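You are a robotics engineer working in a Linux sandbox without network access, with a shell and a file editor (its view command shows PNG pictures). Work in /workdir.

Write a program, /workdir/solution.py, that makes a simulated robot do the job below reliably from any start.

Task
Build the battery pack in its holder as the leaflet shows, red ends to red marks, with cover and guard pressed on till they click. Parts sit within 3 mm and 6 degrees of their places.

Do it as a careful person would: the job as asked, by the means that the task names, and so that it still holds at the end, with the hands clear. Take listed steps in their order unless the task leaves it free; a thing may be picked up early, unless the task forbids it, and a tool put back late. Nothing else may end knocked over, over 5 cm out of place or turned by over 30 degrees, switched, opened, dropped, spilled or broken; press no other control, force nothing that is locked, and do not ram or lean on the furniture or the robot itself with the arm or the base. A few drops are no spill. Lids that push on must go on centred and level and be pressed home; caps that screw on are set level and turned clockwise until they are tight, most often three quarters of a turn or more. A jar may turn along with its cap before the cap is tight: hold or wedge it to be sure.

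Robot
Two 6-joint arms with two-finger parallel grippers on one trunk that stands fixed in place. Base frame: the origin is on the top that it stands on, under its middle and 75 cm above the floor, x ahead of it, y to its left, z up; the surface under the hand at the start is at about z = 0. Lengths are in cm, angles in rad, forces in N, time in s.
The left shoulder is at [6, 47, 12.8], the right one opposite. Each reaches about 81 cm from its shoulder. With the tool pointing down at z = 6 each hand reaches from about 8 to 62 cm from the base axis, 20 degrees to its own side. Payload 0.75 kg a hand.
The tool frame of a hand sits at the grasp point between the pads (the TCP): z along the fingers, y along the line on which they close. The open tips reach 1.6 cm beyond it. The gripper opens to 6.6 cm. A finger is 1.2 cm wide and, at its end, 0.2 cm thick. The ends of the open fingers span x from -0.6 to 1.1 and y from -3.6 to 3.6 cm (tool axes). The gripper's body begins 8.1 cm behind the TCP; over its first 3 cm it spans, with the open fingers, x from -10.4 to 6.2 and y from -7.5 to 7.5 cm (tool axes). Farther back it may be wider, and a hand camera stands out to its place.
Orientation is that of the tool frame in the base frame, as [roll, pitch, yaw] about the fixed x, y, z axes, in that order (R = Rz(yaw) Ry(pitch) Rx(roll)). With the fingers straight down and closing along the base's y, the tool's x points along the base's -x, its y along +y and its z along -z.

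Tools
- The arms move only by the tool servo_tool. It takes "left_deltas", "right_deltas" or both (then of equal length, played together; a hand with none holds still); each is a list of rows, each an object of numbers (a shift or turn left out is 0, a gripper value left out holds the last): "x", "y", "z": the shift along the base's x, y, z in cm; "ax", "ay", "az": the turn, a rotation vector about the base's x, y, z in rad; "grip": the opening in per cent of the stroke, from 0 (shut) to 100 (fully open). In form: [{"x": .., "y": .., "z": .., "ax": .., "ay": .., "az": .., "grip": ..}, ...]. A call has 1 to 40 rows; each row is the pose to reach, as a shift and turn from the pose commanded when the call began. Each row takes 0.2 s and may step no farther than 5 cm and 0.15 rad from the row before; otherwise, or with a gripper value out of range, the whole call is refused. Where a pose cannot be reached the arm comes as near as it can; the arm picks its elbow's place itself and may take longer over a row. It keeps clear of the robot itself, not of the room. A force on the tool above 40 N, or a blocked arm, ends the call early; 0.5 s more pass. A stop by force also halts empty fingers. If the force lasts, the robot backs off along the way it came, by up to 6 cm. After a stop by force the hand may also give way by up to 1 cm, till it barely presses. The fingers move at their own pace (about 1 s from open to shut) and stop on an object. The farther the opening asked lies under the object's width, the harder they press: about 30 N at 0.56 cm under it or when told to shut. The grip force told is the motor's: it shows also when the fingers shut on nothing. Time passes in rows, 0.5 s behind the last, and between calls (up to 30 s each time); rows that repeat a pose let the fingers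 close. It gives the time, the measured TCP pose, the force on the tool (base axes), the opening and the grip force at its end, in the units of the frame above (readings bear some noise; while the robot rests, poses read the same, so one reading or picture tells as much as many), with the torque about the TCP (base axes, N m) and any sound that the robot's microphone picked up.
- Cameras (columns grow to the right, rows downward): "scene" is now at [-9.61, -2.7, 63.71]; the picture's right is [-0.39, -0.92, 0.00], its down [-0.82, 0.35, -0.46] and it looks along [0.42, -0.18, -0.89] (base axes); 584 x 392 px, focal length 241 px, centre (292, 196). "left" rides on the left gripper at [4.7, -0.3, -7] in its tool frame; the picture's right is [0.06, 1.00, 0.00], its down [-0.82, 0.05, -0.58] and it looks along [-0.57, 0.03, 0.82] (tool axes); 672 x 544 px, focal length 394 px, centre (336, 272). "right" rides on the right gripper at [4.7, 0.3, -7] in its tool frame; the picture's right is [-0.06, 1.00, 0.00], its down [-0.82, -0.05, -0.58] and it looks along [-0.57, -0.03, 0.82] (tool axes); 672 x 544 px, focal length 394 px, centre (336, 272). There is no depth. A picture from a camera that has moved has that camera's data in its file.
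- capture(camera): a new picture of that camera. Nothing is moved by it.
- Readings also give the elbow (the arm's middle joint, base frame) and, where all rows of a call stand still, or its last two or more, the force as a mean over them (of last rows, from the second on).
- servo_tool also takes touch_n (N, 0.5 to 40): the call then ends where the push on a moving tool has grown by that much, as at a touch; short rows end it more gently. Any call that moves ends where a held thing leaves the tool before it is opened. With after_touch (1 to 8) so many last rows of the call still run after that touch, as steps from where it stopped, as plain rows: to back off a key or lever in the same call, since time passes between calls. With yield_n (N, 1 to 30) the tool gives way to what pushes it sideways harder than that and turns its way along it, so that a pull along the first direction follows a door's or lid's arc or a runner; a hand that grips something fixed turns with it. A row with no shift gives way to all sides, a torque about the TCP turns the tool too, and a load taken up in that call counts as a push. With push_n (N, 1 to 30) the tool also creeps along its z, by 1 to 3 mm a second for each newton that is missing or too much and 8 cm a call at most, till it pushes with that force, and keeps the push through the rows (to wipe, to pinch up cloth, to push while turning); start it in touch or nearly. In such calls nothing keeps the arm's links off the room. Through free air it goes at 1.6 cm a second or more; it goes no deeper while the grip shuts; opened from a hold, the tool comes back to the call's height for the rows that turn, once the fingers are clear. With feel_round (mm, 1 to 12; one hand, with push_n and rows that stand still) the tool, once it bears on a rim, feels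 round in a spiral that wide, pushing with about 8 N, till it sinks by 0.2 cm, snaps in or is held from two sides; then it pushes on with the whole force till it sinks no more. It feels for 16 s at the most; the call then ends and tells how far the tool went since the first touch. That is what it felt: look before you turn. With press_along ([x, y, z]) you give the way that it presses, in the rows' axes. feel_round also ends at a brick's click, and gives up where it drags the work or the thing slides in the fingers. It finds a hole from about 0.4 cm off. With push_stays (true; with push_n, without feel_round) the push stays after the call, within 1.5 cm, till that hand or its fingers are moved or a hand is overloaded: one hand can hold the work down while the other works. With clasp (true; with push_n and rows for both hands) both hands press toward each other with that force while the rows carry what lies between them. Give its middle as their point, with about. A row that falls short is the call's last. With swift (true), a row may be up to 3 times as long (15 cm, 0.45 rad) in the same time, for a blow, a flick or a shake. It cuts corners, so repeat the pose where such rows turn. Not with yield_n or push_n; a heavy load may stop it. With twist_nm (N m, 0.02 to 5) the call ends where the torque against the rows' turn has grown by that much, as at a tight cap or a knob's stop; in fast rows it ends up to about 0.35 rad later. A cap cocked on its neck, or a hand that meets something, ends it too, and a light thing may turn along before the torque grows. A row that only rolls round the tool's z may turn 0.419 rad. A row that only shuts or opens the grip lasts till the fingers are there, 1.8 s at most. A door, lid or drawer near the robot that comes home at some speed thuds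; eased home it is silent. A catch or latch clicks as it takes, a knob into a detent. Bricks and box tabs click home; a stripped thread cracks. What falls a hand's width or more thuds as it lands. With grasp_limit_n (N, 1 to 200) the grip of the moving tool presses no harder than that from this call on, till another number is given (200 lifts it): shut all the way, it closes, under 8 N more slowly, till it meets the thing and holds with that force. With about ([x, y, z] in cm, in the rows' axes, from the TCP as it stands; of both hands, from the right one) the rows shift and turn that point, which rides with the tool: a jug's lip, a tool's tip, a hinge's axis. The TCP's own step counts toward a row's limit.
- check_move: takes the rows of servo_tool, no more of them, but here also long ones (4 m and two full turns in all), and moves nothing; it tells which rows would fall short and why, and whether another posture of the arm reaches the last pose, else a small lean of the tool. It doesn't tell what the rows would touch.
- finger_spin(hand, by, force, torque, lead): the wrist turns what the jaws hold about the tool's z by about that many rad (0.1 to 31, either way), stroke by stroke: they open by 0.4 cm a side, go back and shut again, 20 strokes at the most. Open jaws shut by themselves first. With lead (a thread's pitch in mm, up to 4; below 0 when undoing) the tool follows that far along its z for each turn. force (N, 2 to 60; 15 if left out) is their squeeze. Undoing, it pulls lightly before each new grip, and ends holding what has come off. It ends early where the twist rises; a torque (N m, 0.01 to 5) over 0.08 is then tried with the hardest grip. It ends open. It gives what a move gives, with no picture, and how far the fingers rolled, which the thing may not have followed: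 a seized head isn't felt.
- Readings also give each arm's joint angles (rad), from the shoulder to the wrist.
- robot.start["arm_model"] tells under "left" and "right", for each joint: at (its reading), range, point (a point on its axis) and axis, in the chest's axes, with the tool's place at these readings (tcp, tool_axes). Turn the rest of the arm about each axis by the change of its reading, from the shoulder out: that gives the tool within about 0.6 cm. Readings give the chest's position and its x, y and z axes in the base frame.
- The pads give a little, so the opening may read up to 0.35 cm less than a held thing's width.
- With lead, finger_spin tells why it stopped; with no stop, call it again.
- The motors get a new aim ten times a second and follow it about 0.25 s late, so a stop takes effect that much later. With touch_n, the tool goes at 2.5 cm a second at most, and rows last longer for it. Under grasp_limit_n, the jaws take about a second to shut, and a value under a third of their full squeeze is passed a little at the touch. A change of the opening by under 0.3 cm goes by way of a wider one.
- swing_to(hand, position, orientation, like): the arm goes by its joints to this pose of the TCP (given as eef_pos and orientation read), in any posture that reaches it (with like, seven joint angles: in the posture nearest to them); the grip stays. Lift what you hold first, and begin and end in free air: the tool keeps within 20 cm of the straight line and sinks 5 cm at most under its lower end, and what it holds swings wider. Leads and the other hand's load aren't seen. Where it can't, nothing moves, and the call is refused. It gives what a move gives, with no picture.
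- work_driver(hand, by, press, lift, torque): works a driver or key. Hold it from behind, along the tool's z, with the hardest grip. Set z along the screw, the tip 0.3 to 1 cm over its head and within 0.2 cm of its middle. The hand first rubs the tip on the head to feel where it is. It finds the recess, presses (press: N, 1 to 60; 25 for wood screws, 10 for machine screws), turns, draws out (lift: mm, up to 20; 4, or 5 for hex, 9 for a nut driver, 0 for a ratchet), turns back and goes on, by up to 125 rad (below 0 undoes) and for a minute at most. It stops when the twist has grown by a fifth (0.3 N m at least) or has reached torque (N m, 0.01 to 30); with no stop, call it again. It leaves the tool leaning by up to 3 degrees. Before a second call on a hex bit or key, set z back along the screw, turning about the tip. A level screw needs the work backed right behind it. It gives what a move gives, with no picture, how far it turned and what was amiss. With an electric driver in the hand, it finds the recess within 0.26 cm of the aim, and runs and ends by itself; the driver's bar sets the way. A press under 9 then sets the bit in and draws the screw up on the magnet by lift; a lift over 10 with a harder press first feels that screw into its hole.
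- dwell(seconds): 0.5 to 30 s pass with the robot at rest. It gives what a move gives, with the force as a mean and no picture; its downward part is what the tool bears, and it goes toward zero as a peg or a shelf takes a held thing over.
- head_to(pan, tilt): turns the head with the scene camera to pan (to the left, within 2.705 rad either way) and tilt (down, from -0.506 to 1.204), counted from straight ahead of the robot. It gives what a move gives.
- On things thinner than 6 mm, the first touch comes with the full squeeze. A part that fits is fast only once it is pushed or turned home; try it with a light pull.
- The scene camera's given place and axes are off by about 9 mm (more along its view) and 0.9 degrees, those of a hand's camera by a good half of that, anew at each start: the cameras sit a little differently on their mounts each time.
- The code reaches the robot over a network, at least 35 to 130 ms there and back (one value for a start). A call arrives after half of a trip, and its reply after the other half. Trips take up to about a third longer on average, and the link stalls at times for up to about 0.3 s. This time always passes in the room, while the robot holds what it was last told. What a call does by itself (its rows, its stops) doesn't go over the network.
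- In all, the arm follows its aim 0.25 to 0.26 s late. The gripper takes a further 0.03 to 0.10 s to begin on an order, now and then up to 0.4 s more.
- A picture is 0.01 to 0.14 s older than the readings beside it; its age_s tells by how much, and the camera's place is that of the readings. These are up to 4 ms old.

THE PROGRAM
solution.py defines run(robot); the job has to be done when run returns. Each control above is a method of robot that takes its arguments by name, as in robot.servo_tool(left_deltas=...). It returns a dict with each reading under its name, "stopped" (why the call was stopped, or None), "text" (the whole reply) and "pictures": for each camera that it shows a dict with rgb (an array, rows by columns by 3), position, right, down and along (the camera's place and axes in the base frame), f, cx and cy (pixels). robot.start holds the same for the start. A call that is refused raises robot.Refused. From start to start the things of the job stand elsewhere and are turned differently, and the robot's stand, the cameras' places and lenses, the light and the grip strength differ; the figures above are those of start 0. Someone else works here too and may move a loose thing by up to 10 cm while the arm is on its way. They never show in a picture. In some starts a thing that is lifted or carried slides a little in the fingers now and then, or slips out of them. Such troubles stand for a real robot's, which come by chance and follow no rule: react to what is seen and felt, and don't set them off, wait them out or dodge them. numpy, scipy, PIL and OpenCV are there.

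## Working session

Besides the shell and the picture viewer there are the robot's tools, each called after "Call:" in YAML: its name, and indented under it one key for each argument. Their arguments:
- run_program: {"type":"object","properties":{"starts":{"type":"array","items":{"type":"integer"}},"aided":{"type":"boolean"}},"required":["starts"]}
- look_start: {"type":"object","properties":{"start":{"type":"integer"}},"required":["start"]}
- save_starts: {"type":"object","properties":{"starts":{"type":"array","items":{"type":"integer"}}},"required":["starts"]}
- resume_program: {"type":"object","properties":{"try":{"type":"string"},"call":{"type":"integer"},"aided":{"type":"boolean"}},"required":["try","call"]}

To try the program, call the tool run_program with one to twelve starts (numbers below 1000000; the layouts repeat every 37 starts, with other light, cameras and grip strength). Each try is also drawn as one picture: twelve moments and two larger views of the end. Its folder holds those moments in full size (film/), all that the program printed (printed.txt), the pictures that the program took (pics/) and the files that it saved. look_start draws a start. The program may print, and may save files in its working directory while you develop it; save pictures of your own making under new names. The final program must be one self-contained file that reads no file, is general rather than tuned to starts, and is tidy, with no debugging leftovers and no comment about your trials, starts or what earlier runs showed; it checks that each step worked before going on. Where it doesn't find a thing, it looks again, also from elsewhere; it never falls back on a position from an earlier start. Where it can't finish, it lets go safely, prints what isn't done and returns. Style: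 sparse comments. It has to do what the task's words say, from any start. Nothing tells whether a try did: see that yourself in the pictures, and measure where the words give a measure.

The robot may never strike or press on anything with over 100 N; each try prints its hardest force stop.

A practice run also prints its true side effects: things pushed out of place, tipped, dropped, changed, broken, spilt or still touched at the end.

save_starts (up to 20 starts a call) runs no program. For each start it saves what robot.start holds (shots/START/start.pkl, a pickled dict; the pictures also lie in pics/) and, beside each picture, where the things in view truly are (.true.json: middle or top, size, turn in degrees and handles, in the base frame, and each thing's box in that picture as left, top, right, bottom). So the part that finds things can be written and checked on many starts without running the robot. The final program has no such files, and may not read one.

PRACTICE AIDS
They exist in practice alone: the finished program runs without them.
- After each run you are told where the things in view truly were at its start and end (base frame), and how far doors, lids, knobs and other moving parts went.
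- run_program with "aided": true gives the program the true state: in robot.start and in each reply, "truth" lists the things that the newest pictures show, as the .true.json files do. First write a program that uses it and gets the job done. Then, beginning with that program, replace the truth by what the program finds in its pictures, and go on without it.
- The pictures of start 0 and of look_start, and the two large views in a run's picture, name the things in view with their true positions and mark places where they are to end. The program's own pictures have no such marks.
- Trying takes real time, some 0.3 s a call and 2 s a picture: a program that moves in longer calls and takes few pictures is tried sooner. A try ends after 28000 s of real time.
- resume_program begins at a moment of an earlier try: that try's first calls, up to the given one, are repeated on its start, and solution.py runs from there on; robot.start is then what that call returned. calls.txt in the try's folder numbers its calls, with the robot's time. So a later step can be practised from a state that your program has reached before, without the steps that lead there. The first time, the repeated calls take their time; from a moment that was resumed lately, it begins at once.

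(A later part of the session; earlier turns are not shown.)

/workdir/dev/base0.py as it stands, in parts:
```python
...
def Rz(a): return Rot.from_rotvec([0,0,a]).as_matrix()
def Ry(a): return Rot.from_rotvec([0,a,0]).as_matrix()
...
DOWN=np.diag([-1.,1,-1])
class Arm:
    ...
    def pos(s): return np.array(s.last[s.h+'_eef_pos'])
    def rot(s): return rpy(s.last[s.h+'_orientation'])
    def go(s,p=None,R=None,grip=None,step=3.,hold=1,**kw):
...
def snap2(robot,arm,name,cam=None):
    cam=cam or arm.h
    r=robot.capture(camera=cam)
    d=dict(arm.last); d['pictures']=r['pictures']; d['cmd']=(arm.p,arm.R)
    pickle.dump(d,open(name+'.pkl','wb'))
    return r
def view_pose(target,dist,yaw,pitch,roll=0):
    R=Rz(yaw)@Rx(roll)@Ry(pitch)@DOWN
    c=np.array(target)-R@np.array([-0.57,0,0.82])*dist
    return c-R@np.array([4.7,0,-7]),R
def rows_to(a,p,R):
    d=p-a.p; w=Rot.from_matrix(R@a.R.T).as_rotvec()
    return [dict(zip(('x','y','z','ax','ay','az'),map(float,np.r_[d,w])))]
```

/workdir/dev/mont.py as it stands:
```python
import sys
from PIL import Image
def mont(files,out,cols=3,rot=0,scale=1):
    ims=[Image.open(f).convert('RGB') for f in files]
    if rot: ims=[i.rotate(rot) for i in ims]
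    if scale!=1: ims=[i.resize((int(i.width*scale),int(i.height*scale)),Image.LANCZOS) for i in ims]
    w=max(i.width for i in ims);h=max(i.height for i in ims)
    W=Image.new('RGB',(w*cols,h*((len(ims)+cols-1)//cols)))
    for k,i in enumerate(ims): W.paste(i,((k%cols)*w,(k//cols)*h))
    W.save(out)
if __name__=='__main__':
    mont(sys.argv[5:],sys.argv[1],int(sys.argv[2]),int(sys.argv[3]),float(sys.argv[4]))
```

```bash
cd /workdir && cat > dev/kin0.py <<'EOF'
import numpy as np,pickle,glob
from scipy.spatial.transform import Rotation as Rot
def rpy(o): return Rot.from_euler('xyz', o).as_matrix()
def fk(m,q,chest=(0,0,12.8)):
    T=np.eye(4)
    for i in range(7):
        a=np.array(m['axis'][i]); 
        if not a.any(): continue
        R=Rot.from_rotvec(a/np.linalg.norm(a)*(q[i]-m['at'][i])).as_matrix(); p=np.array(m['point'][i])
        A=np.eye(4);A[:3,:3]=R;A[:3,3]=p-R@p
        T=T@A
    E=np.eye(4);E[:3,:3]=np.array(m['tool_axes']).T;E[:3,3]=m['tcp']
    T=T@E; T[:3,3]+=chest
    return T
if __name__=='__main__':
    st=pickle.load(open('shots/1/start.pkl','rb'))
    for h in('right','left'):
        m=st['arm_model'][h]
        P=np.array(m['point']);print(np.linalg.norm(np.diff(P,axis=0),axis=1),np.linalg.norm(P[-1]-m['tcp']))
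        for f in sorted(glob.glob(f'runs/005_start1/case_{h}*.pkl'))[::2]:
            d=pickle.load(open(f,'rb'))
            T=fk(m,d[h+'_joint angles'])
            R=rpy(d[h+'_orientation']);p=np.array(d[h+'_eef_pos']);c=d['pictures'][h]
            C=np.c_[c['right'],c['down'],c['along']]
            print(np.round(d[h+'_joint angles'],2),(T[:3,3]-p).round(2),np.degrees(Rot.from_matrix(T[:3,:3]@R.T).as_rotvec()).round(2),(R.T@(c['position']-p)).round(2),np.degrees(Rot.from_matrix(R.T@C).as_rotvec()).round(2),c['f'])
EOF
python3 dev/kin0.py
python3 - <<'EOF'
import pickle,numpy as np,sys
sys.path.insert(0,'/workdir/dev')
from kin0 import *
for s in range(0,37,4):
    d=pickle.load(open(f'/workdir/shots/{s}/start.pkl','rb'))
    o=[]
    for h in('right','left'):
        R=rpy(d[h+'_orientation']);p=np.array(d[h+'_eef_pos']);c=d['pictures'][h]
        C=np.c_[c['right'],c['down'],c['along']]
        o+=[(R.T@(c['position']-p)).round(2),np.degrees(Rot.from_matrix(R.T@C).as_rotvec()).round(1),c['f'],d['arm_model'][h]['point'][1]]
    c=d['pictures']['scene']
    print(s,*o,c['position'],c['f'],d['chest position'])
EOF
```

```text
[ 4.8         0.         30.58870543 20.00332972  9.99380808 10.47096462] 9.50089469471165
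[1.04 0.24 0.   1.53 0.31 1.34 0.95] [-0.03 -0.01  0.01] [-0.05 -0.06  0.17] [ 4.77  0.3  -6.99] [-26.81 -28.5   90.26] 393.6
[ 1.26  0.27  0.    1.5  -0.    1.41  0.69] [-0.02 -0.02 -0.  ] [ 0.05  0.04 -0.03] [ 4.75  0.28 -7.05] [-26.83 -28.48  90.35] 393.6
[ 1.08  0.6   0.    0.82  0.08  2.08 -0.05] [ 0.05 -0.03 -0.03] [-0.09  0.05 -0.09] [ 4.71  0.25 -7.03] [-26.91 -28.4   90.35] 393.6
[ 1.25  0.73  0.    0.68 -0.32  2.18 -0.57] [-0.01  0.02 -0.03] [-0.05 -0.07  0.04] [ 4.74  0.28 -7.08] [-26.73 -28.56  90.22] 393.6
[ 0.79  0.55  0.    1.14  0.16  1.65 -1.51] [0.01 0.03 0.02] [ 0.07 -0.05 -0.02] [ 4.72  0.29 -7.02] [-26.94 -28.54  90.31] 393.6
[ 0.92  0.13  0.    1.72  0.02  1.13 -1.48] [-0.01 -0.01 -0.03] [-0.12  0.02  0.02] [ 4.7   0.27 -7.03] [-26.84 -28.46  90.24] 393.6
[ 1.09  0.08  0.    1.7  -0.18  1.35 -0.65] [ 0.01 -0.01  0.05] [ 0.    0.03 -0.03] [ 4.74  0.3  -7.02] [-26.88 -28.4   90.31] 393.6
[ 1.16  0.85  0.    0.56 -0.18  2.19 -0.38] [ 0.06 -0.02  0.03] [ 0.08 -0.02 -0.11] [ 4.72  0.29 -7.01] [-26.97 -28.44  90.29] 393.6
[ 1.27  0.09  0.    1.92 -0.17  1.02  0.54] [-0.01  0.02 -0.01] [-0.02 -0.07 -0.  ] [ 4.74  0.32 -7.02] [-26.77 -28.53  90.3 ] 393.6
[0.9  0.47 0.   1.26 0.34 1.66 0.61] [ 0.02 -0.01  0.02] [0.03 0.05 0.07] [ 4.7   0.21 -7.03] [-26.72 -28.41  90.38] 393.6
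[ 1.42  0.67  0.    1.03 -0.22  1.6   1.86] [ 0.09 -0.03 -0.02] [-0.04 -0.04 -0.05] [ 4.66  0.3  -7.02] [-27.   -28.62  90.22] 393.6
[0.91 0.7  0.   1.21 0.5  1.36 1.81] [-0.03  0.04 -0.04] [-0.02  0.03 -0.03] [ 4.77  0.28 -7.  ] [-26.79 -28.59  90.32] 393.6
[ 4.8         0.         30.59078619 19.99783488 10.00113494 10.47047754] 9.50034209910359
[ 1.34  0.45  0.    1.41 -0.08  1.19  1.38] [ 0.04 -0.01  0.01] [-0.05 -0.04  0.04] [ 4.77 -0.23 -6.94] [-27.97 -26.51  83.69] 393.6
[1.08 0.95 0.   0.3  0.37 2.18 0.78] [ 0.04 -0.01  0.01] [-0.14 -0.01 -0.01] [ 4.66 -0.25 -6.75] [-27.92 -26.28  83.78] 393.6
[ 1.28  0.42  0.    1.18 -0.1   1.54  0.24] [ 0.01 -0.02  0.04] [-0.09 -0.01  0.04] [ 4.76 -0.3  -6.95] [-28.   -26.52  83.72] 393.6
[ 1.14  1.04  0.    0.28  0.1   2.17 -0.35] [-0.02 -0.03 -0.03] [ 0.   -0.05 -0.08] [ 4.78 -0.35 -7.09] [-28.52 -26.65  83.74] 393.6
[ 1.31  0.9   0.    0.3  -0.24  2.11 -0.81] [0.07 0.01 0.07] [-0.11  0.04  0.13] [ 4.73 -0.34 -6.92] [-28.02 -26.62  83.66] 393.6
[ 1.33  0.54  0.    0.95 -0.3   1.74 -0.81] [-0.01  0.04 -0.01] [0.03 0.01 0.06] [ 4.76 -0.35 -6.99] [-28.13 -26.54  83.67] 393.6
[ 1.22  0.41  0.    1.22 -0.01  1.56 -0.28] [-0.   -0.01  0.03] [-0.07  0.02  0.07] [ 4.77 -0.34 -6.94] [-28.   -26.53  83.61] 393.6
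[ 1.28  0.93  0.    0.3  -0.02  2.14  0.33] [-0.06 -0.04 -0.05] [ 0.05 -0.06 -0.09] [ 4.78 -0.32 -6.9 ] [-28.01 -26.37  83.77] 393.6
[ 1.38  0.39  0.    1.52 -0.21  1.22  1.11] [ 0.02  0.01 -0.03] [ 0.03 -0.06  0.03] [ 4.79 -0.27 -6.95] [-28.06 -26.52  83.65] 393.6
[1.23 0.66 0.   0.92 0.12 1.74 1.54] [ 0.06 -0.01 -0.01] [ 0.02 -0.08  0.  ] [ 4.77 -0.24 -6.94] [-28.09 -26.48  83.73] 393.6
[ 1.31  0.36  0.    1.46 -0.03  1.15  2.22] [ 0.02 -0.    0.01] [-0.06  0.08  0.09] [ 4.71 -0.21 -6.97] [-28.03 -26.34  83.72] 393.6
[ 1.31  0.67  0.    0.92 -0.06  1.66  2.7 ] [0.03 0.02 0.02] [-0.    0.05  0.04] [ 4.68 -0.22 -6.97] [-28.14 -26.33  83.69] 393.6
0 [ 4.73  0.29 -7.04] [-26.9 -28.6  90.2] 393.6 [6.0, -47.0, 0.0] [ 4.65 -0.28 -6.94] [-28.1 -26.4  83.6] 393.6 [6.0, 47.0, 0.0] [-9.61 -2.7  63.71] 241.1 [0.0, 0.01, 12.78]
4 [ 4.71  0.31 -7.03] [-26.8 -28.6  90.2] 393.6 [6.0, -47.0, 0.0] [ 4.73 -0.22 -6.94] [-28.1 -26.5  83.6] 393.6 [6.0, 47.0, 0.0] [-9.93 -0.93 63.08] 243.6 [-0.01, -0.02, 12.8]
8 [ 4.72  0.28 -7.03] [-26.8 -28.5  90.3] 393.6 [6.0, -47.0, 0.0] [ 4.61 -0.26 -6.9 ] [-28.1 -26.5  83.7] 393.6 [6.0, 47.0, 0.0] [-8.33 -0.89 64.47] 226.5 [0.0, -0.01, 12.8]
12 [ 4.74  0.28 -7.05] [-26.8 -28.5  90.2] 393.6 [6.0, -47.0, 0.0] [ 4.76 -0.33 -6.98] [-28.  -26.4  83.7] 393.6 [6.0, 47.0, 0.0] [-8.53  0.44 64.18] 219.1 [-0.0, 0.01, 12.8]
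16 [ 4.71  0.3  -7.04] [-26.8 -28.6  90.3] 393.6 [6.0, -47.0, 0.0] [ 4.65 -0.31 -6.91] [-28.1 -26.5  83.7] 393.6 [6.0, 47.0, 0.0] [-9.05 -0.28 63.72] 279.6 [-0.0, -0.01, 12.81]
20 [ 4.72  0.3  -7.04] [-26.8 -28.5  90.2] 393.6 [6.0, -47.0, 0.0] [ 4.73 -0.23 -6.96] [-28.1 -26.5  83.6] 393.6 [6.0, 47.0, 0.0] [-9.09 -0.65 63.72] 302.7 [-0.01, -0.0, 12.79]
24 [ 4.74  0.29 -7.01] [-26.8 -28.6  90.2] 393.6 [6.0, -47.0, 0.0] [ 4.66 -0.32 -6.94] [-28.1 -26.5  83.6] 393.6 [6.0, 47.0, 0.0] [-9.45  0.82 63.44] 253.3 [0.0, -0.0, 12.8]
28 [ 4.78  0.26 -7.02] [-27.  -28.5  90.3] 393.6 [6.0, -47.0, 0.0] [ 4.79 -0.34 -6.97] [-28.2 -26.5  83.7] 393.6 [6.0, 47.0, 0.0] [-8.670e+00  4.000e-02  6.408e+01] 222.1 [-0.01, 0.01, 12.78]
32 [ 4.75  0.28 -7.03] [-26.9 -28.6  90.3] 393.6 [6.0, -47.0, 0.0] [ 4.8  -0.28 -6.96] [-28.  -26.5  83.6] 393.6 [6.0, 47.0, 0.0] [-8.94 -1.08 63.9 ] 253.2 [0.02, -0.0, 12.8]
36 [ 4.75  0.32 -7.05] [-26.8 -28.4  90.3] 393.6 [6.0, -47.0, 0.0] [ 4.77 -0.23 -6.94] [-28.1 -26.3  83.7] 393.6 [6.0, 47.0, 0.0] [-7.95 -1.74 65.06] 226.8 [-0.01, -0.01, 12.79]
```

```bash
cd /workdir && d=runs/005_start1; python3 - <<'EOF'
import pickle,glob
from PIL import Image
for f in glob.glob('/workdir/runs/005_start1/*.pkl'):
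    d=pickle.load(open(f,'rb'))
    Image.fromarray(list(d['pictures'].values())[0]['rgb']).save(f[:-4]+'.png')
EOF
python3 dev/mont.py tmp/a.png 6 180 0.5 $d/case_right*.png
```

```text
(no output)
```

View /workdir/tmp/a.png

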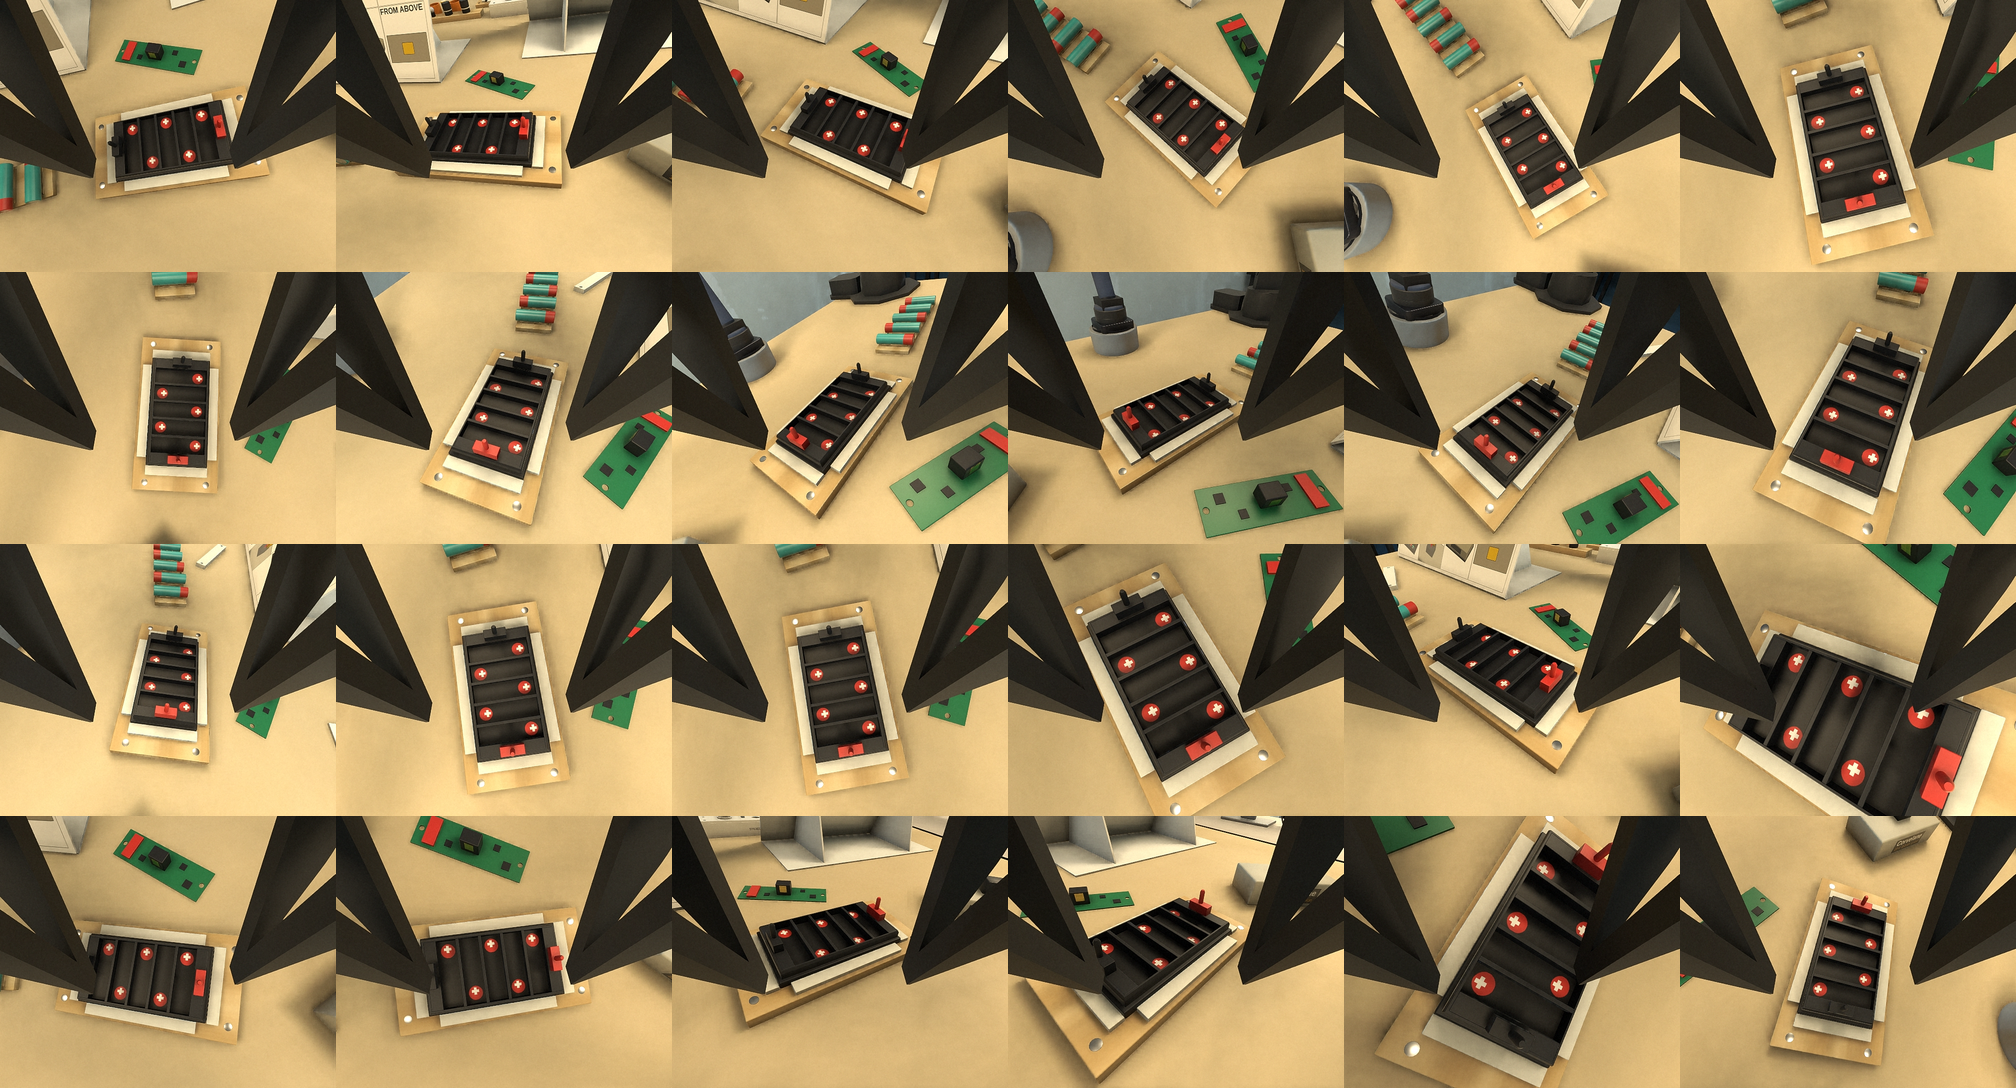

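```bash
cd /workdir && python3 - <<'EOF'
from PIL import Image
import numpy as np
def crop(f,box,s,g=0.55):
    im=Image.open(f).rotate(180).crop(box)
    im=im.resize((int(im.width*s),int(im.height*s)),Image.BICUBIC)
    return Image.fromarray((255*(np.array(im)/255.)**g).astype('uint8'))
d='runs/005_start1/'
a=crop(d+'case_right20.png',(130,130,500,430),2.6)
b=crop(d+'case_right21.png',(100,130,470,430),2.6)
c=crop(d+'case_right17.png',(300,200,672,500),2.6)
e=crop(d+'case_right15.png',(130,30,500,330),2.6)
W=Image.new('RGB',(a.width*2,a.height*2))
for k,i in enumerate((a,b,c,e)): W.paste(i,((k%2)*a.width,(k//2)*a.height))
W.save('tmp/a.png')
EOF
```

```text
(no output)
```

View /workdir/tmp/a.png

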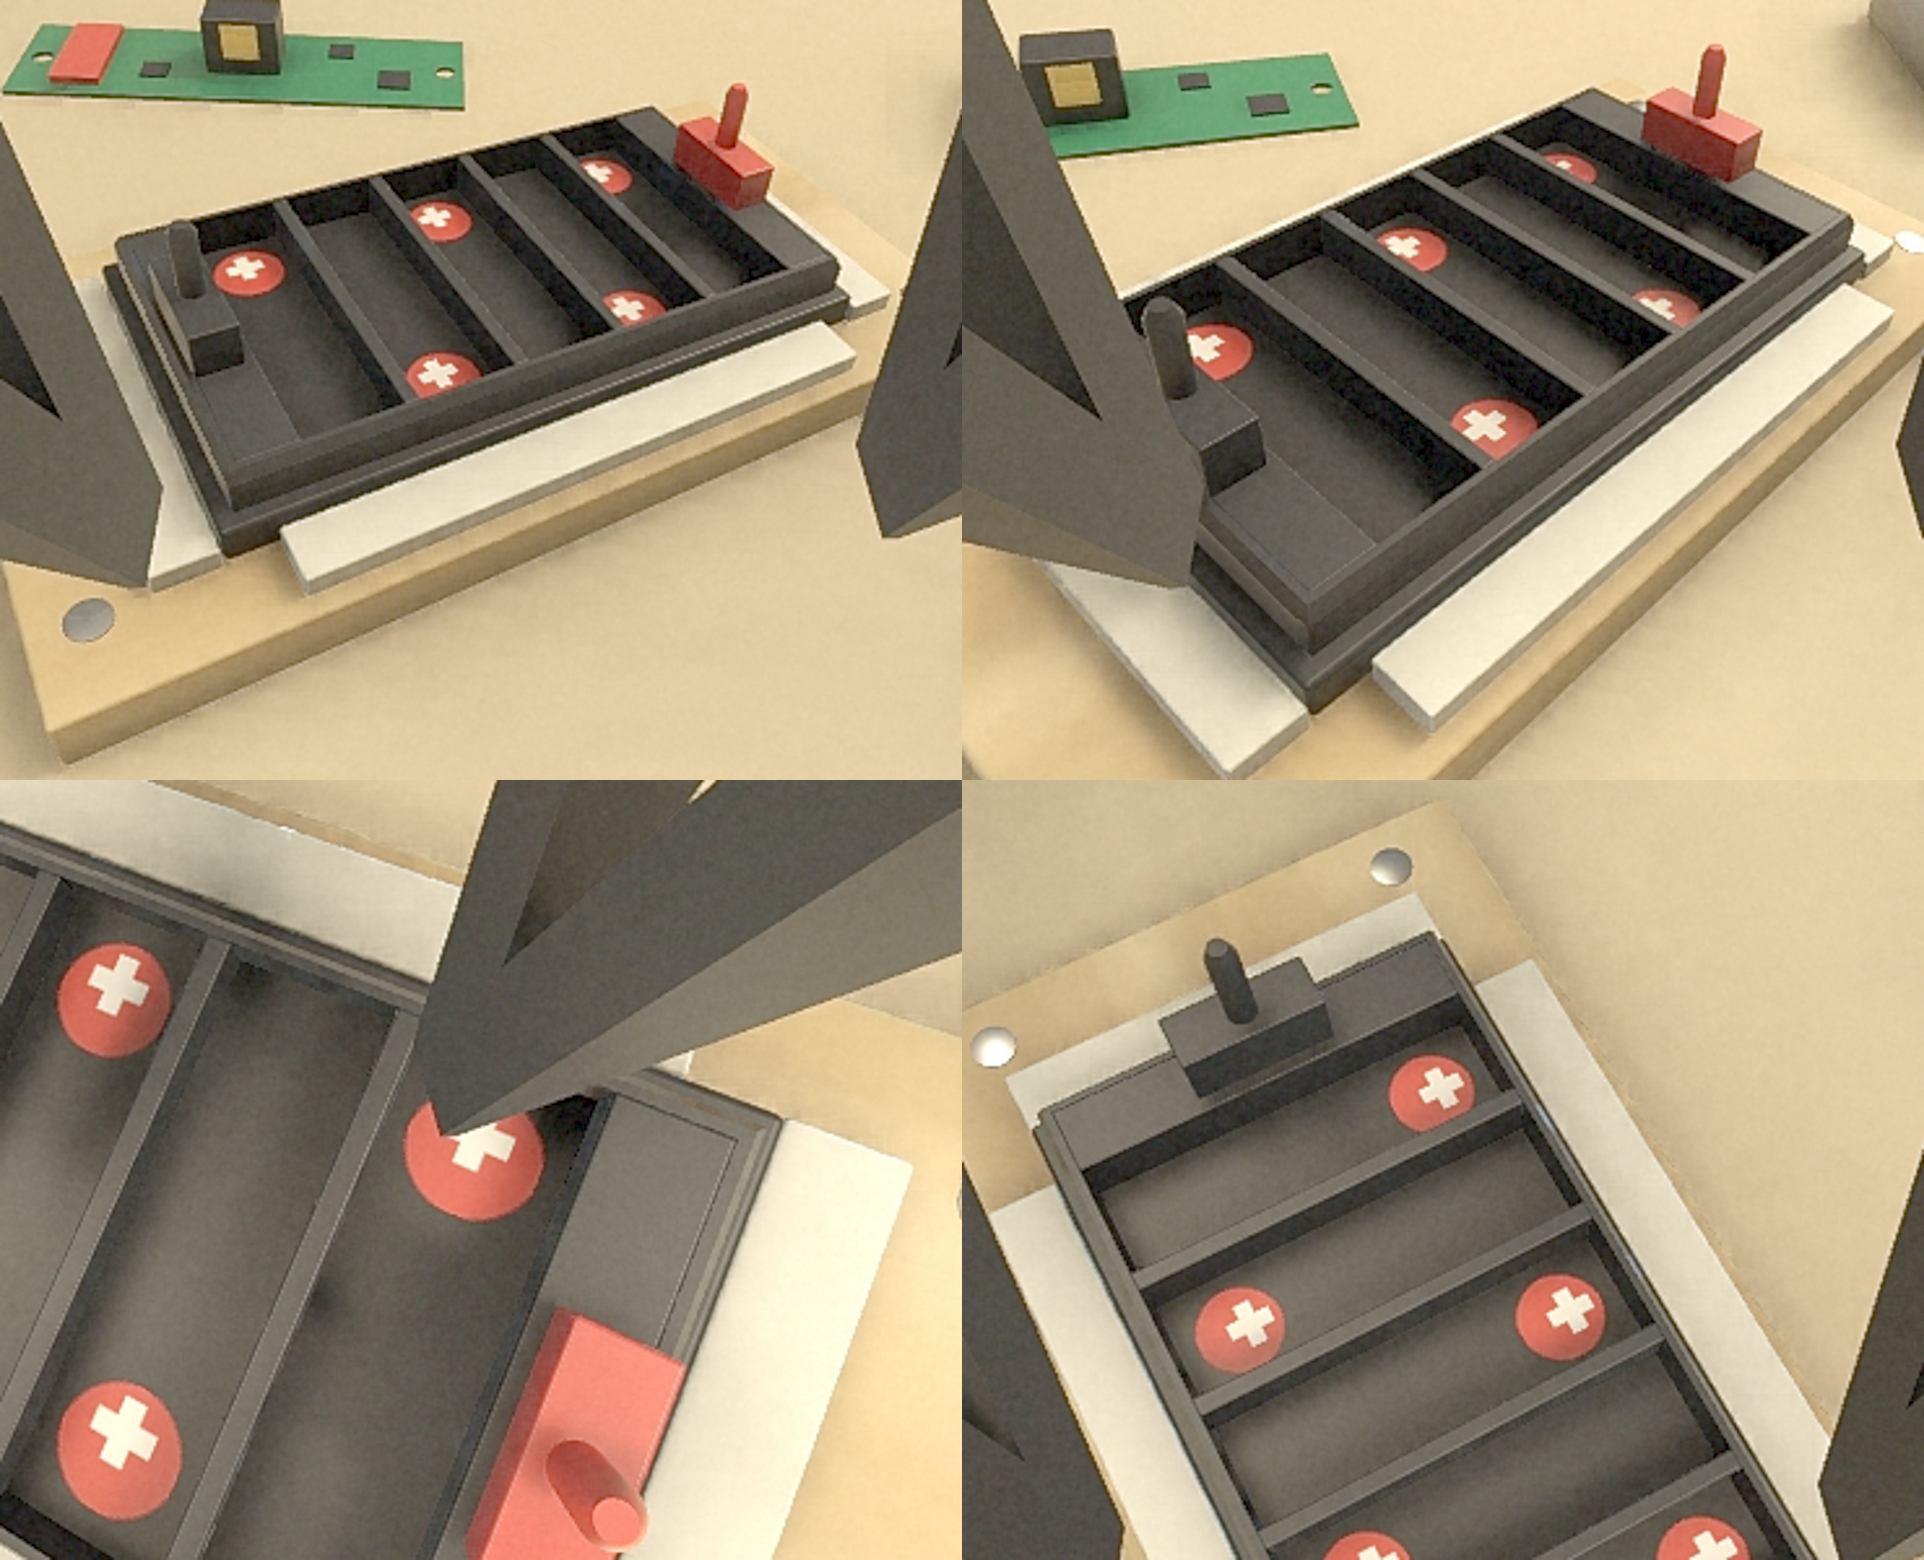

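```bash
cd /workdir && d=runs/005_start1; python3 - <<'EOF'
from PIL import Image
import numpy as np
d='runs/005_start1/'
fs=['fing_right100','fing_right050','fing_right000','fing_left100','fing_left028','fing_left000']
W=Image.new('RGB',(672*3,544*2))
for k,f in enumerate(fs):
    im=Image.fromarray((255*(np.array(Image.open(d+f+'.png').rotate(180))/255.)**0.55).astype('uint8'))
    W.paste(im,((k%3)*672,(k//3)*544))
W.save('tmp/a.png')
EOF
```

```text
(no output)
```

View /workdir/tmp/a.png

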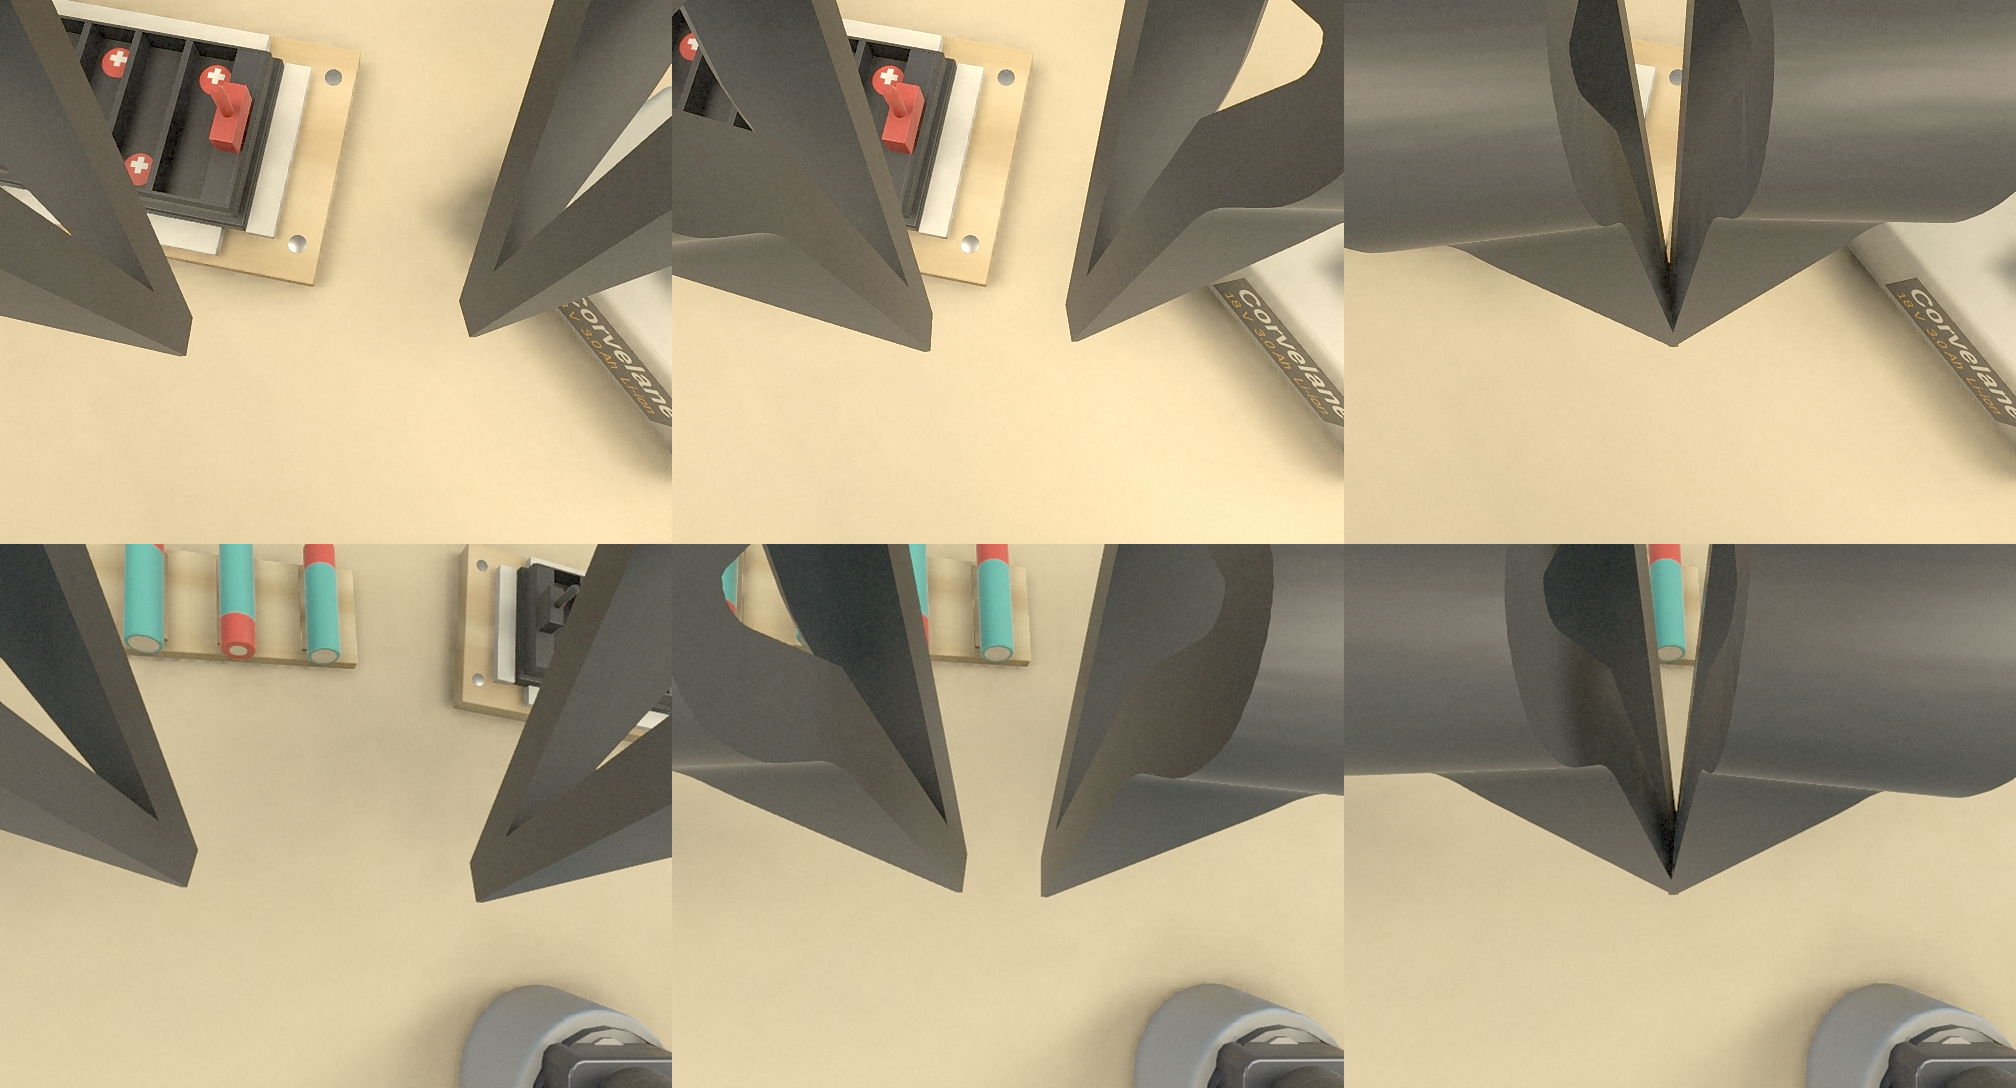

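```bash
cd /workdir && cat >> dev/base0.py <<'EOF'
LO=np.array([-3.054,-1.815,0.035,-3.054,-1.832,-3.054]);HI=np.array([3.054,1.221,3.106,3.054,2.199,3.054])
def fk(h,q):
    s=1 if h=='right' else -1
    A=Rz(s*q[0]); p=np.array([6,-47*s,12.8])+A@Ry(q[1])@[6,0,30]
    B=A@Ry(q[1]+q[2]); p=p+B@[0,0,30]
    R=B@Rz(s*q[3])@Ry(q[4])@Rz(s*q[5])
    return p+R@[0,0,19.97],R
def ik(h,p,R):
    s=1 if h=='right' else -1
    w=p-R[:,2]*19.97-[6,-47*s,12.8]
    a=np.arctan2(w[1],w[0]); d=np.linalg.norm(w); l1=np.hypot(6,30)
    if d>l1+29.9: return None
    e=np.arctan2(np.hypot(w[0],w[1]),w[2])
    up=e-np.arccos((l1*l1+d*d-900)/(2*l1*d)); fo=e+np.arccos((900+d*d-l1*l1)/(60*d))
    M=(Rz(a)@Ry(fo)).T@R
    q=np.array([s*a,up-np.arctan2(6,30),fo-up+np.arctan2(6,30),s*np.arctan2(M[1,2],M[0,2]),np.arccos(M[2,2]),s*np.arctan2(M[2,1],-M[2,0])])
    return q
def ok(h,p,R,m=0.05):
    q=ik(h,p,R)
    return q is not None and (q>LO+m).all() and (q<HI-m).all()
def q6(r,h): return np.delete(r[h+'_joint angles'],2)
EOF
python3 - <<'EOF'
import sys,glob; sys.path.insert(0,'/workdir/dev')
from base0 import *
for h in('right','left'):
  for f in sorted(glob.glob(f'/workdir/runs/005_start1/case_{h}*.pkl'))[::6]:
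    d=pickle.load(open(f,'rb'))
    p,R=np.array(d[h+'_eef_pos']),rpy(d[h+'_orientation'])
    print((ik(h,p,R)-q6(d,h)).round(4),(fk(h,q6(d,h))[0]-p).round(2))
EOF
cat dev/base0.py > solution.py; cat >> solution.py <<'EOF'
def tour(robot,A,name,c,n,zmin,yaws,dist=(15,23)):
    rng=np.random.default_rng(1)
    s=1 if A.h=='right' else -1
    az=np.arctan2(c[1]+47*s,c[0]-6)
    A.go([c[0],c[1],16],Rz(az)@DOWN)
    A.go([c[0],c[1],16],Rz(az+yaws[0])@DOWN)
    for i,y in enumerate(np.linspace(*yaws,n)):
        for tr in range(60):
            p,Rm=view_pose(np.array(c)+np.r_[rng.uniform(-1.5,1.5,2),0],rng.uniform(*dist),az+y,rng.uniform(-0.35,0.5),rng.uniform(-0.3,0.3))
            if p[2]<zmin or not ok(A.h,p,Rm) or np.hypot(p[0]-6,p[1]+47*s)<17: continue
            w=p-Rm[:,2]*12
            if max(w[0],p[0])>40: continue
            if 'short' in robot.check_move(**{A.h+'_deltas':rows_to(A,p,Rm)})['text']: continue
            A.go(p,Rm); snap2(robot,A,f'{name}_{A.h}{i:02d}')
            break
    A.go([c[0],c[1],16],Rz(az+yaws[1])@DOWN)
    A.go([c[0],c[1],16],Rz(az)@DOWN)
def run(robot):
    L=Arm(robot,'left'); R=Arm(robot,'right')
    tour(robot,R,'cover',[23.9,-29.2,3],14,9.5,(-2.4,2.4),(18,26))
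    tour(robot,R,'guard',[26.3,-42.3,1],9,5.5,(-1.5,1.5),(13,18))
    tour(robot,L,'cells',[24.1,24.7,1.5],10,6,(-2.2,2.2),(14,24))
    tour(robot,L,'clamp',[34.2,35.4,.5],8,5.5,(-1.5,1.5))
    R.go([27,-10,14],DOWN)
    log=[]
    for j in range(6):
        q0=ik('right',R.p,R.R)
        amp=[0.012,0.012,0.02,0.05,0.04,0.05][j]
        for t in np.r_[np.linspace(0,1,5)[1:],np.linspace(1,-1,9)[1:],np.linspace(-1,0,5)[1:]]:
            q=q0.copy(); q[j]+=amp*t*1.5
            r=R.go(*fk('right',q))
            log.append((j,q,q6(r,'right'),ik('right',R.pos(),R.rot()),r['right_wrist_force']))
    pickle.dump(log,open('steps.pk','wb'))
EOF
```

```text
[-0.0008 -0.0015  0.0023  0.0007 -0.0018  0.0025] [-0.01  0.03 -0.  ]
[-0.0011 -0.0031  0.0032  0.0022 -0.0011  0.0012] [-0.    0.05 -0.05]
[ 0.0005 -0.0012  0.003  -0.0001 -0.0025  0.0012] [0.03 0.02 0.04]
[ 0.0007 -0.0025  0.0037 -0.0009 -0.0025  0.0023] [ 0.04  0.03 -0.  ]
[ 0.0005 -0.0014  0.0016 -0.0004  0.0006  0.0009] [ 0.03 -0.04 -0.02]Traceback (most recent call last):
  File "<stdin>", line 7, in <module>
TypeError: unsupported operand type(s) for -: 'NoneType' and 'float'
```

Call:
run_program:
  starts: [1]

```text
start 1: the program ran to its end; ended at 235 s after 236 calls; force stops 0; side effects: none; picture: runs/006_start1/film.png
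truly, at the start (base frame, cm): battery cell middle [22.8, 33.8, 1.7], turned -82.0 degrees; battery cell middle [23.5, 29.2, 1.7], turned -82.0 degrees; battery cell middle [24.1, 24.6, 1.7], turned -82.0 degrees; battery cell middle [24.8, 20.1, 1.7], turned -82.0 degrees; battery cell middle [25.4, 15.5, 1.7], turned -82.0 degrees; cell clamp middle [34.2, 35.4, 0.5], turned -116.0 degrees; circuit board middle [41.3, -3.5, 1.0], turned 63.0 degrees; pack cover middle [23.9, -29.2, 2.8], turned 47.0 degrees; terminal guard middle [26.3, -42.3, 0.8], turned 27.0 degrees; lower pack case middle [27.0, -4.0, 3.3], turned -90.0 degrees; cell cradle middle [24.1, 24.7, 0.6], turned -82.0 degrees; battery pack leaflet middle [52.8, 29.0, 13.3], turned -93.0 degrees; stereo camera leaflet middle [59.1, -28.0, 13.3], turned 90.0 degrees
truly, at the end (base frame, cm): battery cell middle [22.8, 33.8, 1.7], turned -82.0 degrees; battery cell middle [23.5, 29.2, 1.7], turned -82.0 degrees; battery cell middle [24.1, 24.6, 1.7], turned -82.0 degrees; battery cell middle [24.8, 20.1, 1.7], turned -82.0 degrees; battery cell middle [25.4, 15.5, 1.7], turned -82.0 degrees; cell clamp middle [34.2, 35.4, 0.5], turned -116.0 degrees; circuit board middle [41.3, -3.5, 1.0], turned 63.0 degrees; pack cover middle [23.9, -29.2, 2.8], turned 47.0 degrees; terminal guard middle [26.3, -42.3, 0.8], turned 27.0 degrees; lower pack case middle [27.0, -4.0, 3.3], turned -90.0 degrees; battery pack leaflet middle [52.8, 29.0, 13.3], turned -93.0 degrees; cell cradle middle [24.1, 24.7, 0.6], turned -82.0 degrees; stereo camera leaflet middle [59.1, -28.0, 13.3], turned 90.0 degrees
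[-0.08 -0.19  0.12] [-0.1  0.  -0.2] F [-0.2, 0.8, 0.2] w 6.6 None []
right go [27.15 -9.74 14.  ] err [-0.11 -0.22  0.12] [-0.3  0.1 -0.2] F [-1.4, -2.2, 0.2] w 6.6 None []
right go [27.3  -9.48 14.01] err [-0.13 -0.25  0.11] [-0.3  0.2 -0.3] F [0.3, -0.2, 1.5] w 6.6 None []
right go [27.44 -9.22 14.02] err [-0.13 -0.25  0.11] [-0.3  0.2 -0.3] F [-0.9, -1.5, 0.3] w 6.6 None []
right go [27.59 -8.96 14.04] err [-0.13 -0.21  0.11] [-0.2  0.2  0. ] F [0.7, -0.3, 1.0] w 6.6 None []
right go [27.44 -9.22 14.02] err [-0.   -0.11  0.11] [ 0.  -0.2  0.1] F [0.6, -1.0, 0.3] w 6.6 None []
right go [27.3  -9.48 14.01] err [-0.06 -0.15  0.11] [ 0.  -0.1  0.1] F [-0.4, -1.4, -1.2] w 6.6 None []
right go [27.15 -9.74 14.  ] err [-0.02 -0.06  0.11] [ 0.3 -0.2  0.1] F [0.5, 1.5, -0.4] w 6.6 None []
right go [ 27. -10.  14.] err [-0.03 -0.1   0.1 ] [ 0.2 -0.1  0.1] F [-0.4, 0.2, -0.1] w 6.6 None []
right go [ 27. -10.  14.] err [-0.01 -0.12  0.1 ] [ 0.1 -0.2  0.2] F [0.7, 1.0, 0.9] w 6.6 None []
right go [ 27. -10.  14.] err [ 0.02 -0.14  0.1 ] [-0.  -0.3  0.3] F [0.0, 0.6, 0.4] w 6.6 None []
right go [ 27. -10.  14.] err [-0.04 -0.13  0.1 ] [ 0.1 -0.1  0.2] F [-1.1, -1.2, -1.4] w 6.6 None []
right go [ 27. -10.  14.] err [-0.01 -0.15  0.1 ] [ 0.  -0.2 -0. ] F [1.0, 0.4, 0.4] w 6.6 None []
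right go [ 27. -10.  14.] err [ 0.02 -0.16  0.1 ] [-0.1 -0.3 -0.4] F [0.4, 0.9, -0.6] w 6.6 None []
right go [ 27. -10.  14.] err [-0.07 -0.14  0.09] [-0.  -0.1 -0.1] F [-0.1, -0.1, -0.2] w 6.6 None []
right go [ 27. -10.  14.] err [-0.02 -0.17  0.09] [-0.1 -0.3 -0.5] F [-0.3, -1.4, -1.5] w 6.6 None []
right go [ 27. -10.  14.] err [-0.1  -0.16  0.1 ] [-0.1 -0.   0. ] F [-2.3, -1.6, -1.5] w 6.6 None []
right go [ 27. -10.  14.] err [-0.07 -0.18  0.11] [-0.1 -0.1 -0.4] F [0.5, -0.4, 0.7] w 6.6 None []
right go [ 27. -10.  14.] err [-0.04 -0.19  0.11] [-0.2 -0.2 -0.3] F [-0.9, -2.2, -0.4] w 6.6 None []
right go [ 27. -10.  14.] err [-0.13 -0.17  0.12] [-0.1  0.1 -0.2] F [-1.1, -1.3, 0.4] w 6.6 None []
right go [ 27. -10.  14.] err [-0.06 -0.11  0.12] [ 0.1 -0.1 -0.4] F [1.2, 2.2, 1.0] w 6.6 None []
right go [ 27. -10.  14.] err [-0.03 -0.13  0.11] [ 0.  -0.2  0.4] F [0.0, -0.6, 0.0] w 6.6 None []
right go [ 27. -10.  14.] err [-0.09 -0.12  0.12] [0.1 0.  0.1] F [0.5, -1.5, -0.4] w 6.6 None []
right go [ 27. -10.  14.] err [-0.03 -0.16  0.11] [-0.1 -0.2  0.2] F [0.3, 0.6, -0.1] w 6.6 None []
right go [ 27. -10.  14.] err [-0.08 -0.18  0.14] [-0.1 -0.2  0.1] F [1.2, 0.1, 0.3] w 6.6 None []
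```

```bash
cd /workdir && d=runs/006_start1; python3 - <<'EOF'
import pickle,glob,numpy as np
from PIL import Image
np.set_printoptions(linewidth=200,suppress=True)
for f in glob.glob('/workdir/runs/006_start1/*.pkl'):
    d=pickle.load(open(f,'rb'))
    Image.fromarray(list(d['pictures'].values())[0]['rgb']).save(f[:-4]+'.png')
log=pickle.load(open('/workdir/runs/006_start1/steps.pk','rb'))
for j in range(6):
    l=[x for x in log if x[0]==j]
    q0=l[-1][1][j]
    print(j,'cmd',np.round([(x[1][j]-q0)*1000 for x in l]).astype(int))
    print('  err',np.round([(x[2][j]-x[1][j])*1000 for x in l]).astype(int))
    print('  ik ',np.round([(x[3][j]-x[1][j])*1000 for x in l]).astype(int))
print(np.round([(x[2]-x[1])*1000 for x in log[::4]]).astype(int).T)
EOF
python3 dev/mont.py tmp/a.png 7 180 0.42 $d/cover*.png $d/guard*.png $d/cells*.png $d/clamp*.png
```

```text
0 cmd [  4   9  14  18  14   9   4   0  -4  -9 -14 -18 -14  -9  -4   0]
  err [-3 -3  0  0  5  4  4  3  6  1  4  3 -1 -1 -5 -4]
  ik  [-3 -3  0  1  5  5  4  2  6  3  4  4  0  0 -4 -4]
1 cmd [  5   9  14  18  14   9   5   0  -5  -9 -14 -18 -14  -9  -5   0]
  err [-14 -18 -16 -18 -14  -9  -5   0   4   9  11  16  11   7   0  -4]
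  ik  [-15 -20 -19 -22 -16 -12  -7  -3   2   6  10  14   9   4  -1  -5]
2 cmd [  8  15  22  30  22  15   8   0  -8 -15 -22 -30 -22 -15  -8   0]
  err [-1 -1  3  0  7  8 11  7 10 10 10 11  3  3 -2 -2]
  ik  [ 1  1  6  3 10  8 13  9 14 12 11 13  5  5  1  1]
3 cmd [ 19  38  56  75  56  38  19   0 -19 -38 -56 -75 -56 -38 -19   0]
  err [-5 -1 -5 -7  0 -1 -3 -2  0  1  2  0 -3 -3 -5 -7]
  ik  [ -7  -1  -6 -10   0  -1  -5  -3  -1   1   2  -1  -3  -4  -6  -8]
4 cmd [ 15  30  45  60  45  30  15   0 -15 -30 -45 -60 -45 -30 -15   0]
  err [-3 -3 -4  0  5 10  0  3  7  8  8  7 -1  1 -3 -2]
  ik  [-6 -4 -5  0  4  9 -1  2  7  7  7  6 -1  0 -5 -4]
5 cmd [ 19  38  56  75  56  38  19   0 -19 -38 -56 -75 -56 -38 -19   0]
  err [-3 -6 -4 -3  6  1  9 -1  6  6  4  6 -7 -1 -5 -3]
  ik  [-2 -5 -4  1  7  2 11  0  7  8  4  7 -6 -1 -3  1]
[[ -3   5   6  -1  -4  -3  -1  -1  -1  -1  -1  -1  -1  -1  -1  -1  -1  -1  -1  -1  -1  -1  -1  -1]
 [-13 -11 -11 -11 -14 -14   4  11  -4  -4  -4  -4  -4  -4  -4  -4  -4  -4  -4  -4  -4  -4  -4  -4]
 [  5   3   3   3   3   3   3   2  -1   7  10   3   0   3   3   3   5   3   3   3   3   3   3   3]
 [ -2  -3  -2  -2   0   0  -2  -3  -2  -2   0   0  -5   0   0  -3  -5  -3   0  -2  -2  -3  -2  -2]
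 [  5   3  -1   5   1   3   1   3   3   1   5  -1   1   1   3   1  -3   5   7  -1  -1  -1   3   1]
 [ -6   3  -3  -3   1  -3  -1  -1  -1  -1  -1  -1  -1   3  -3  -1   3   3   3  -3  -3   6   6  -7]]
```

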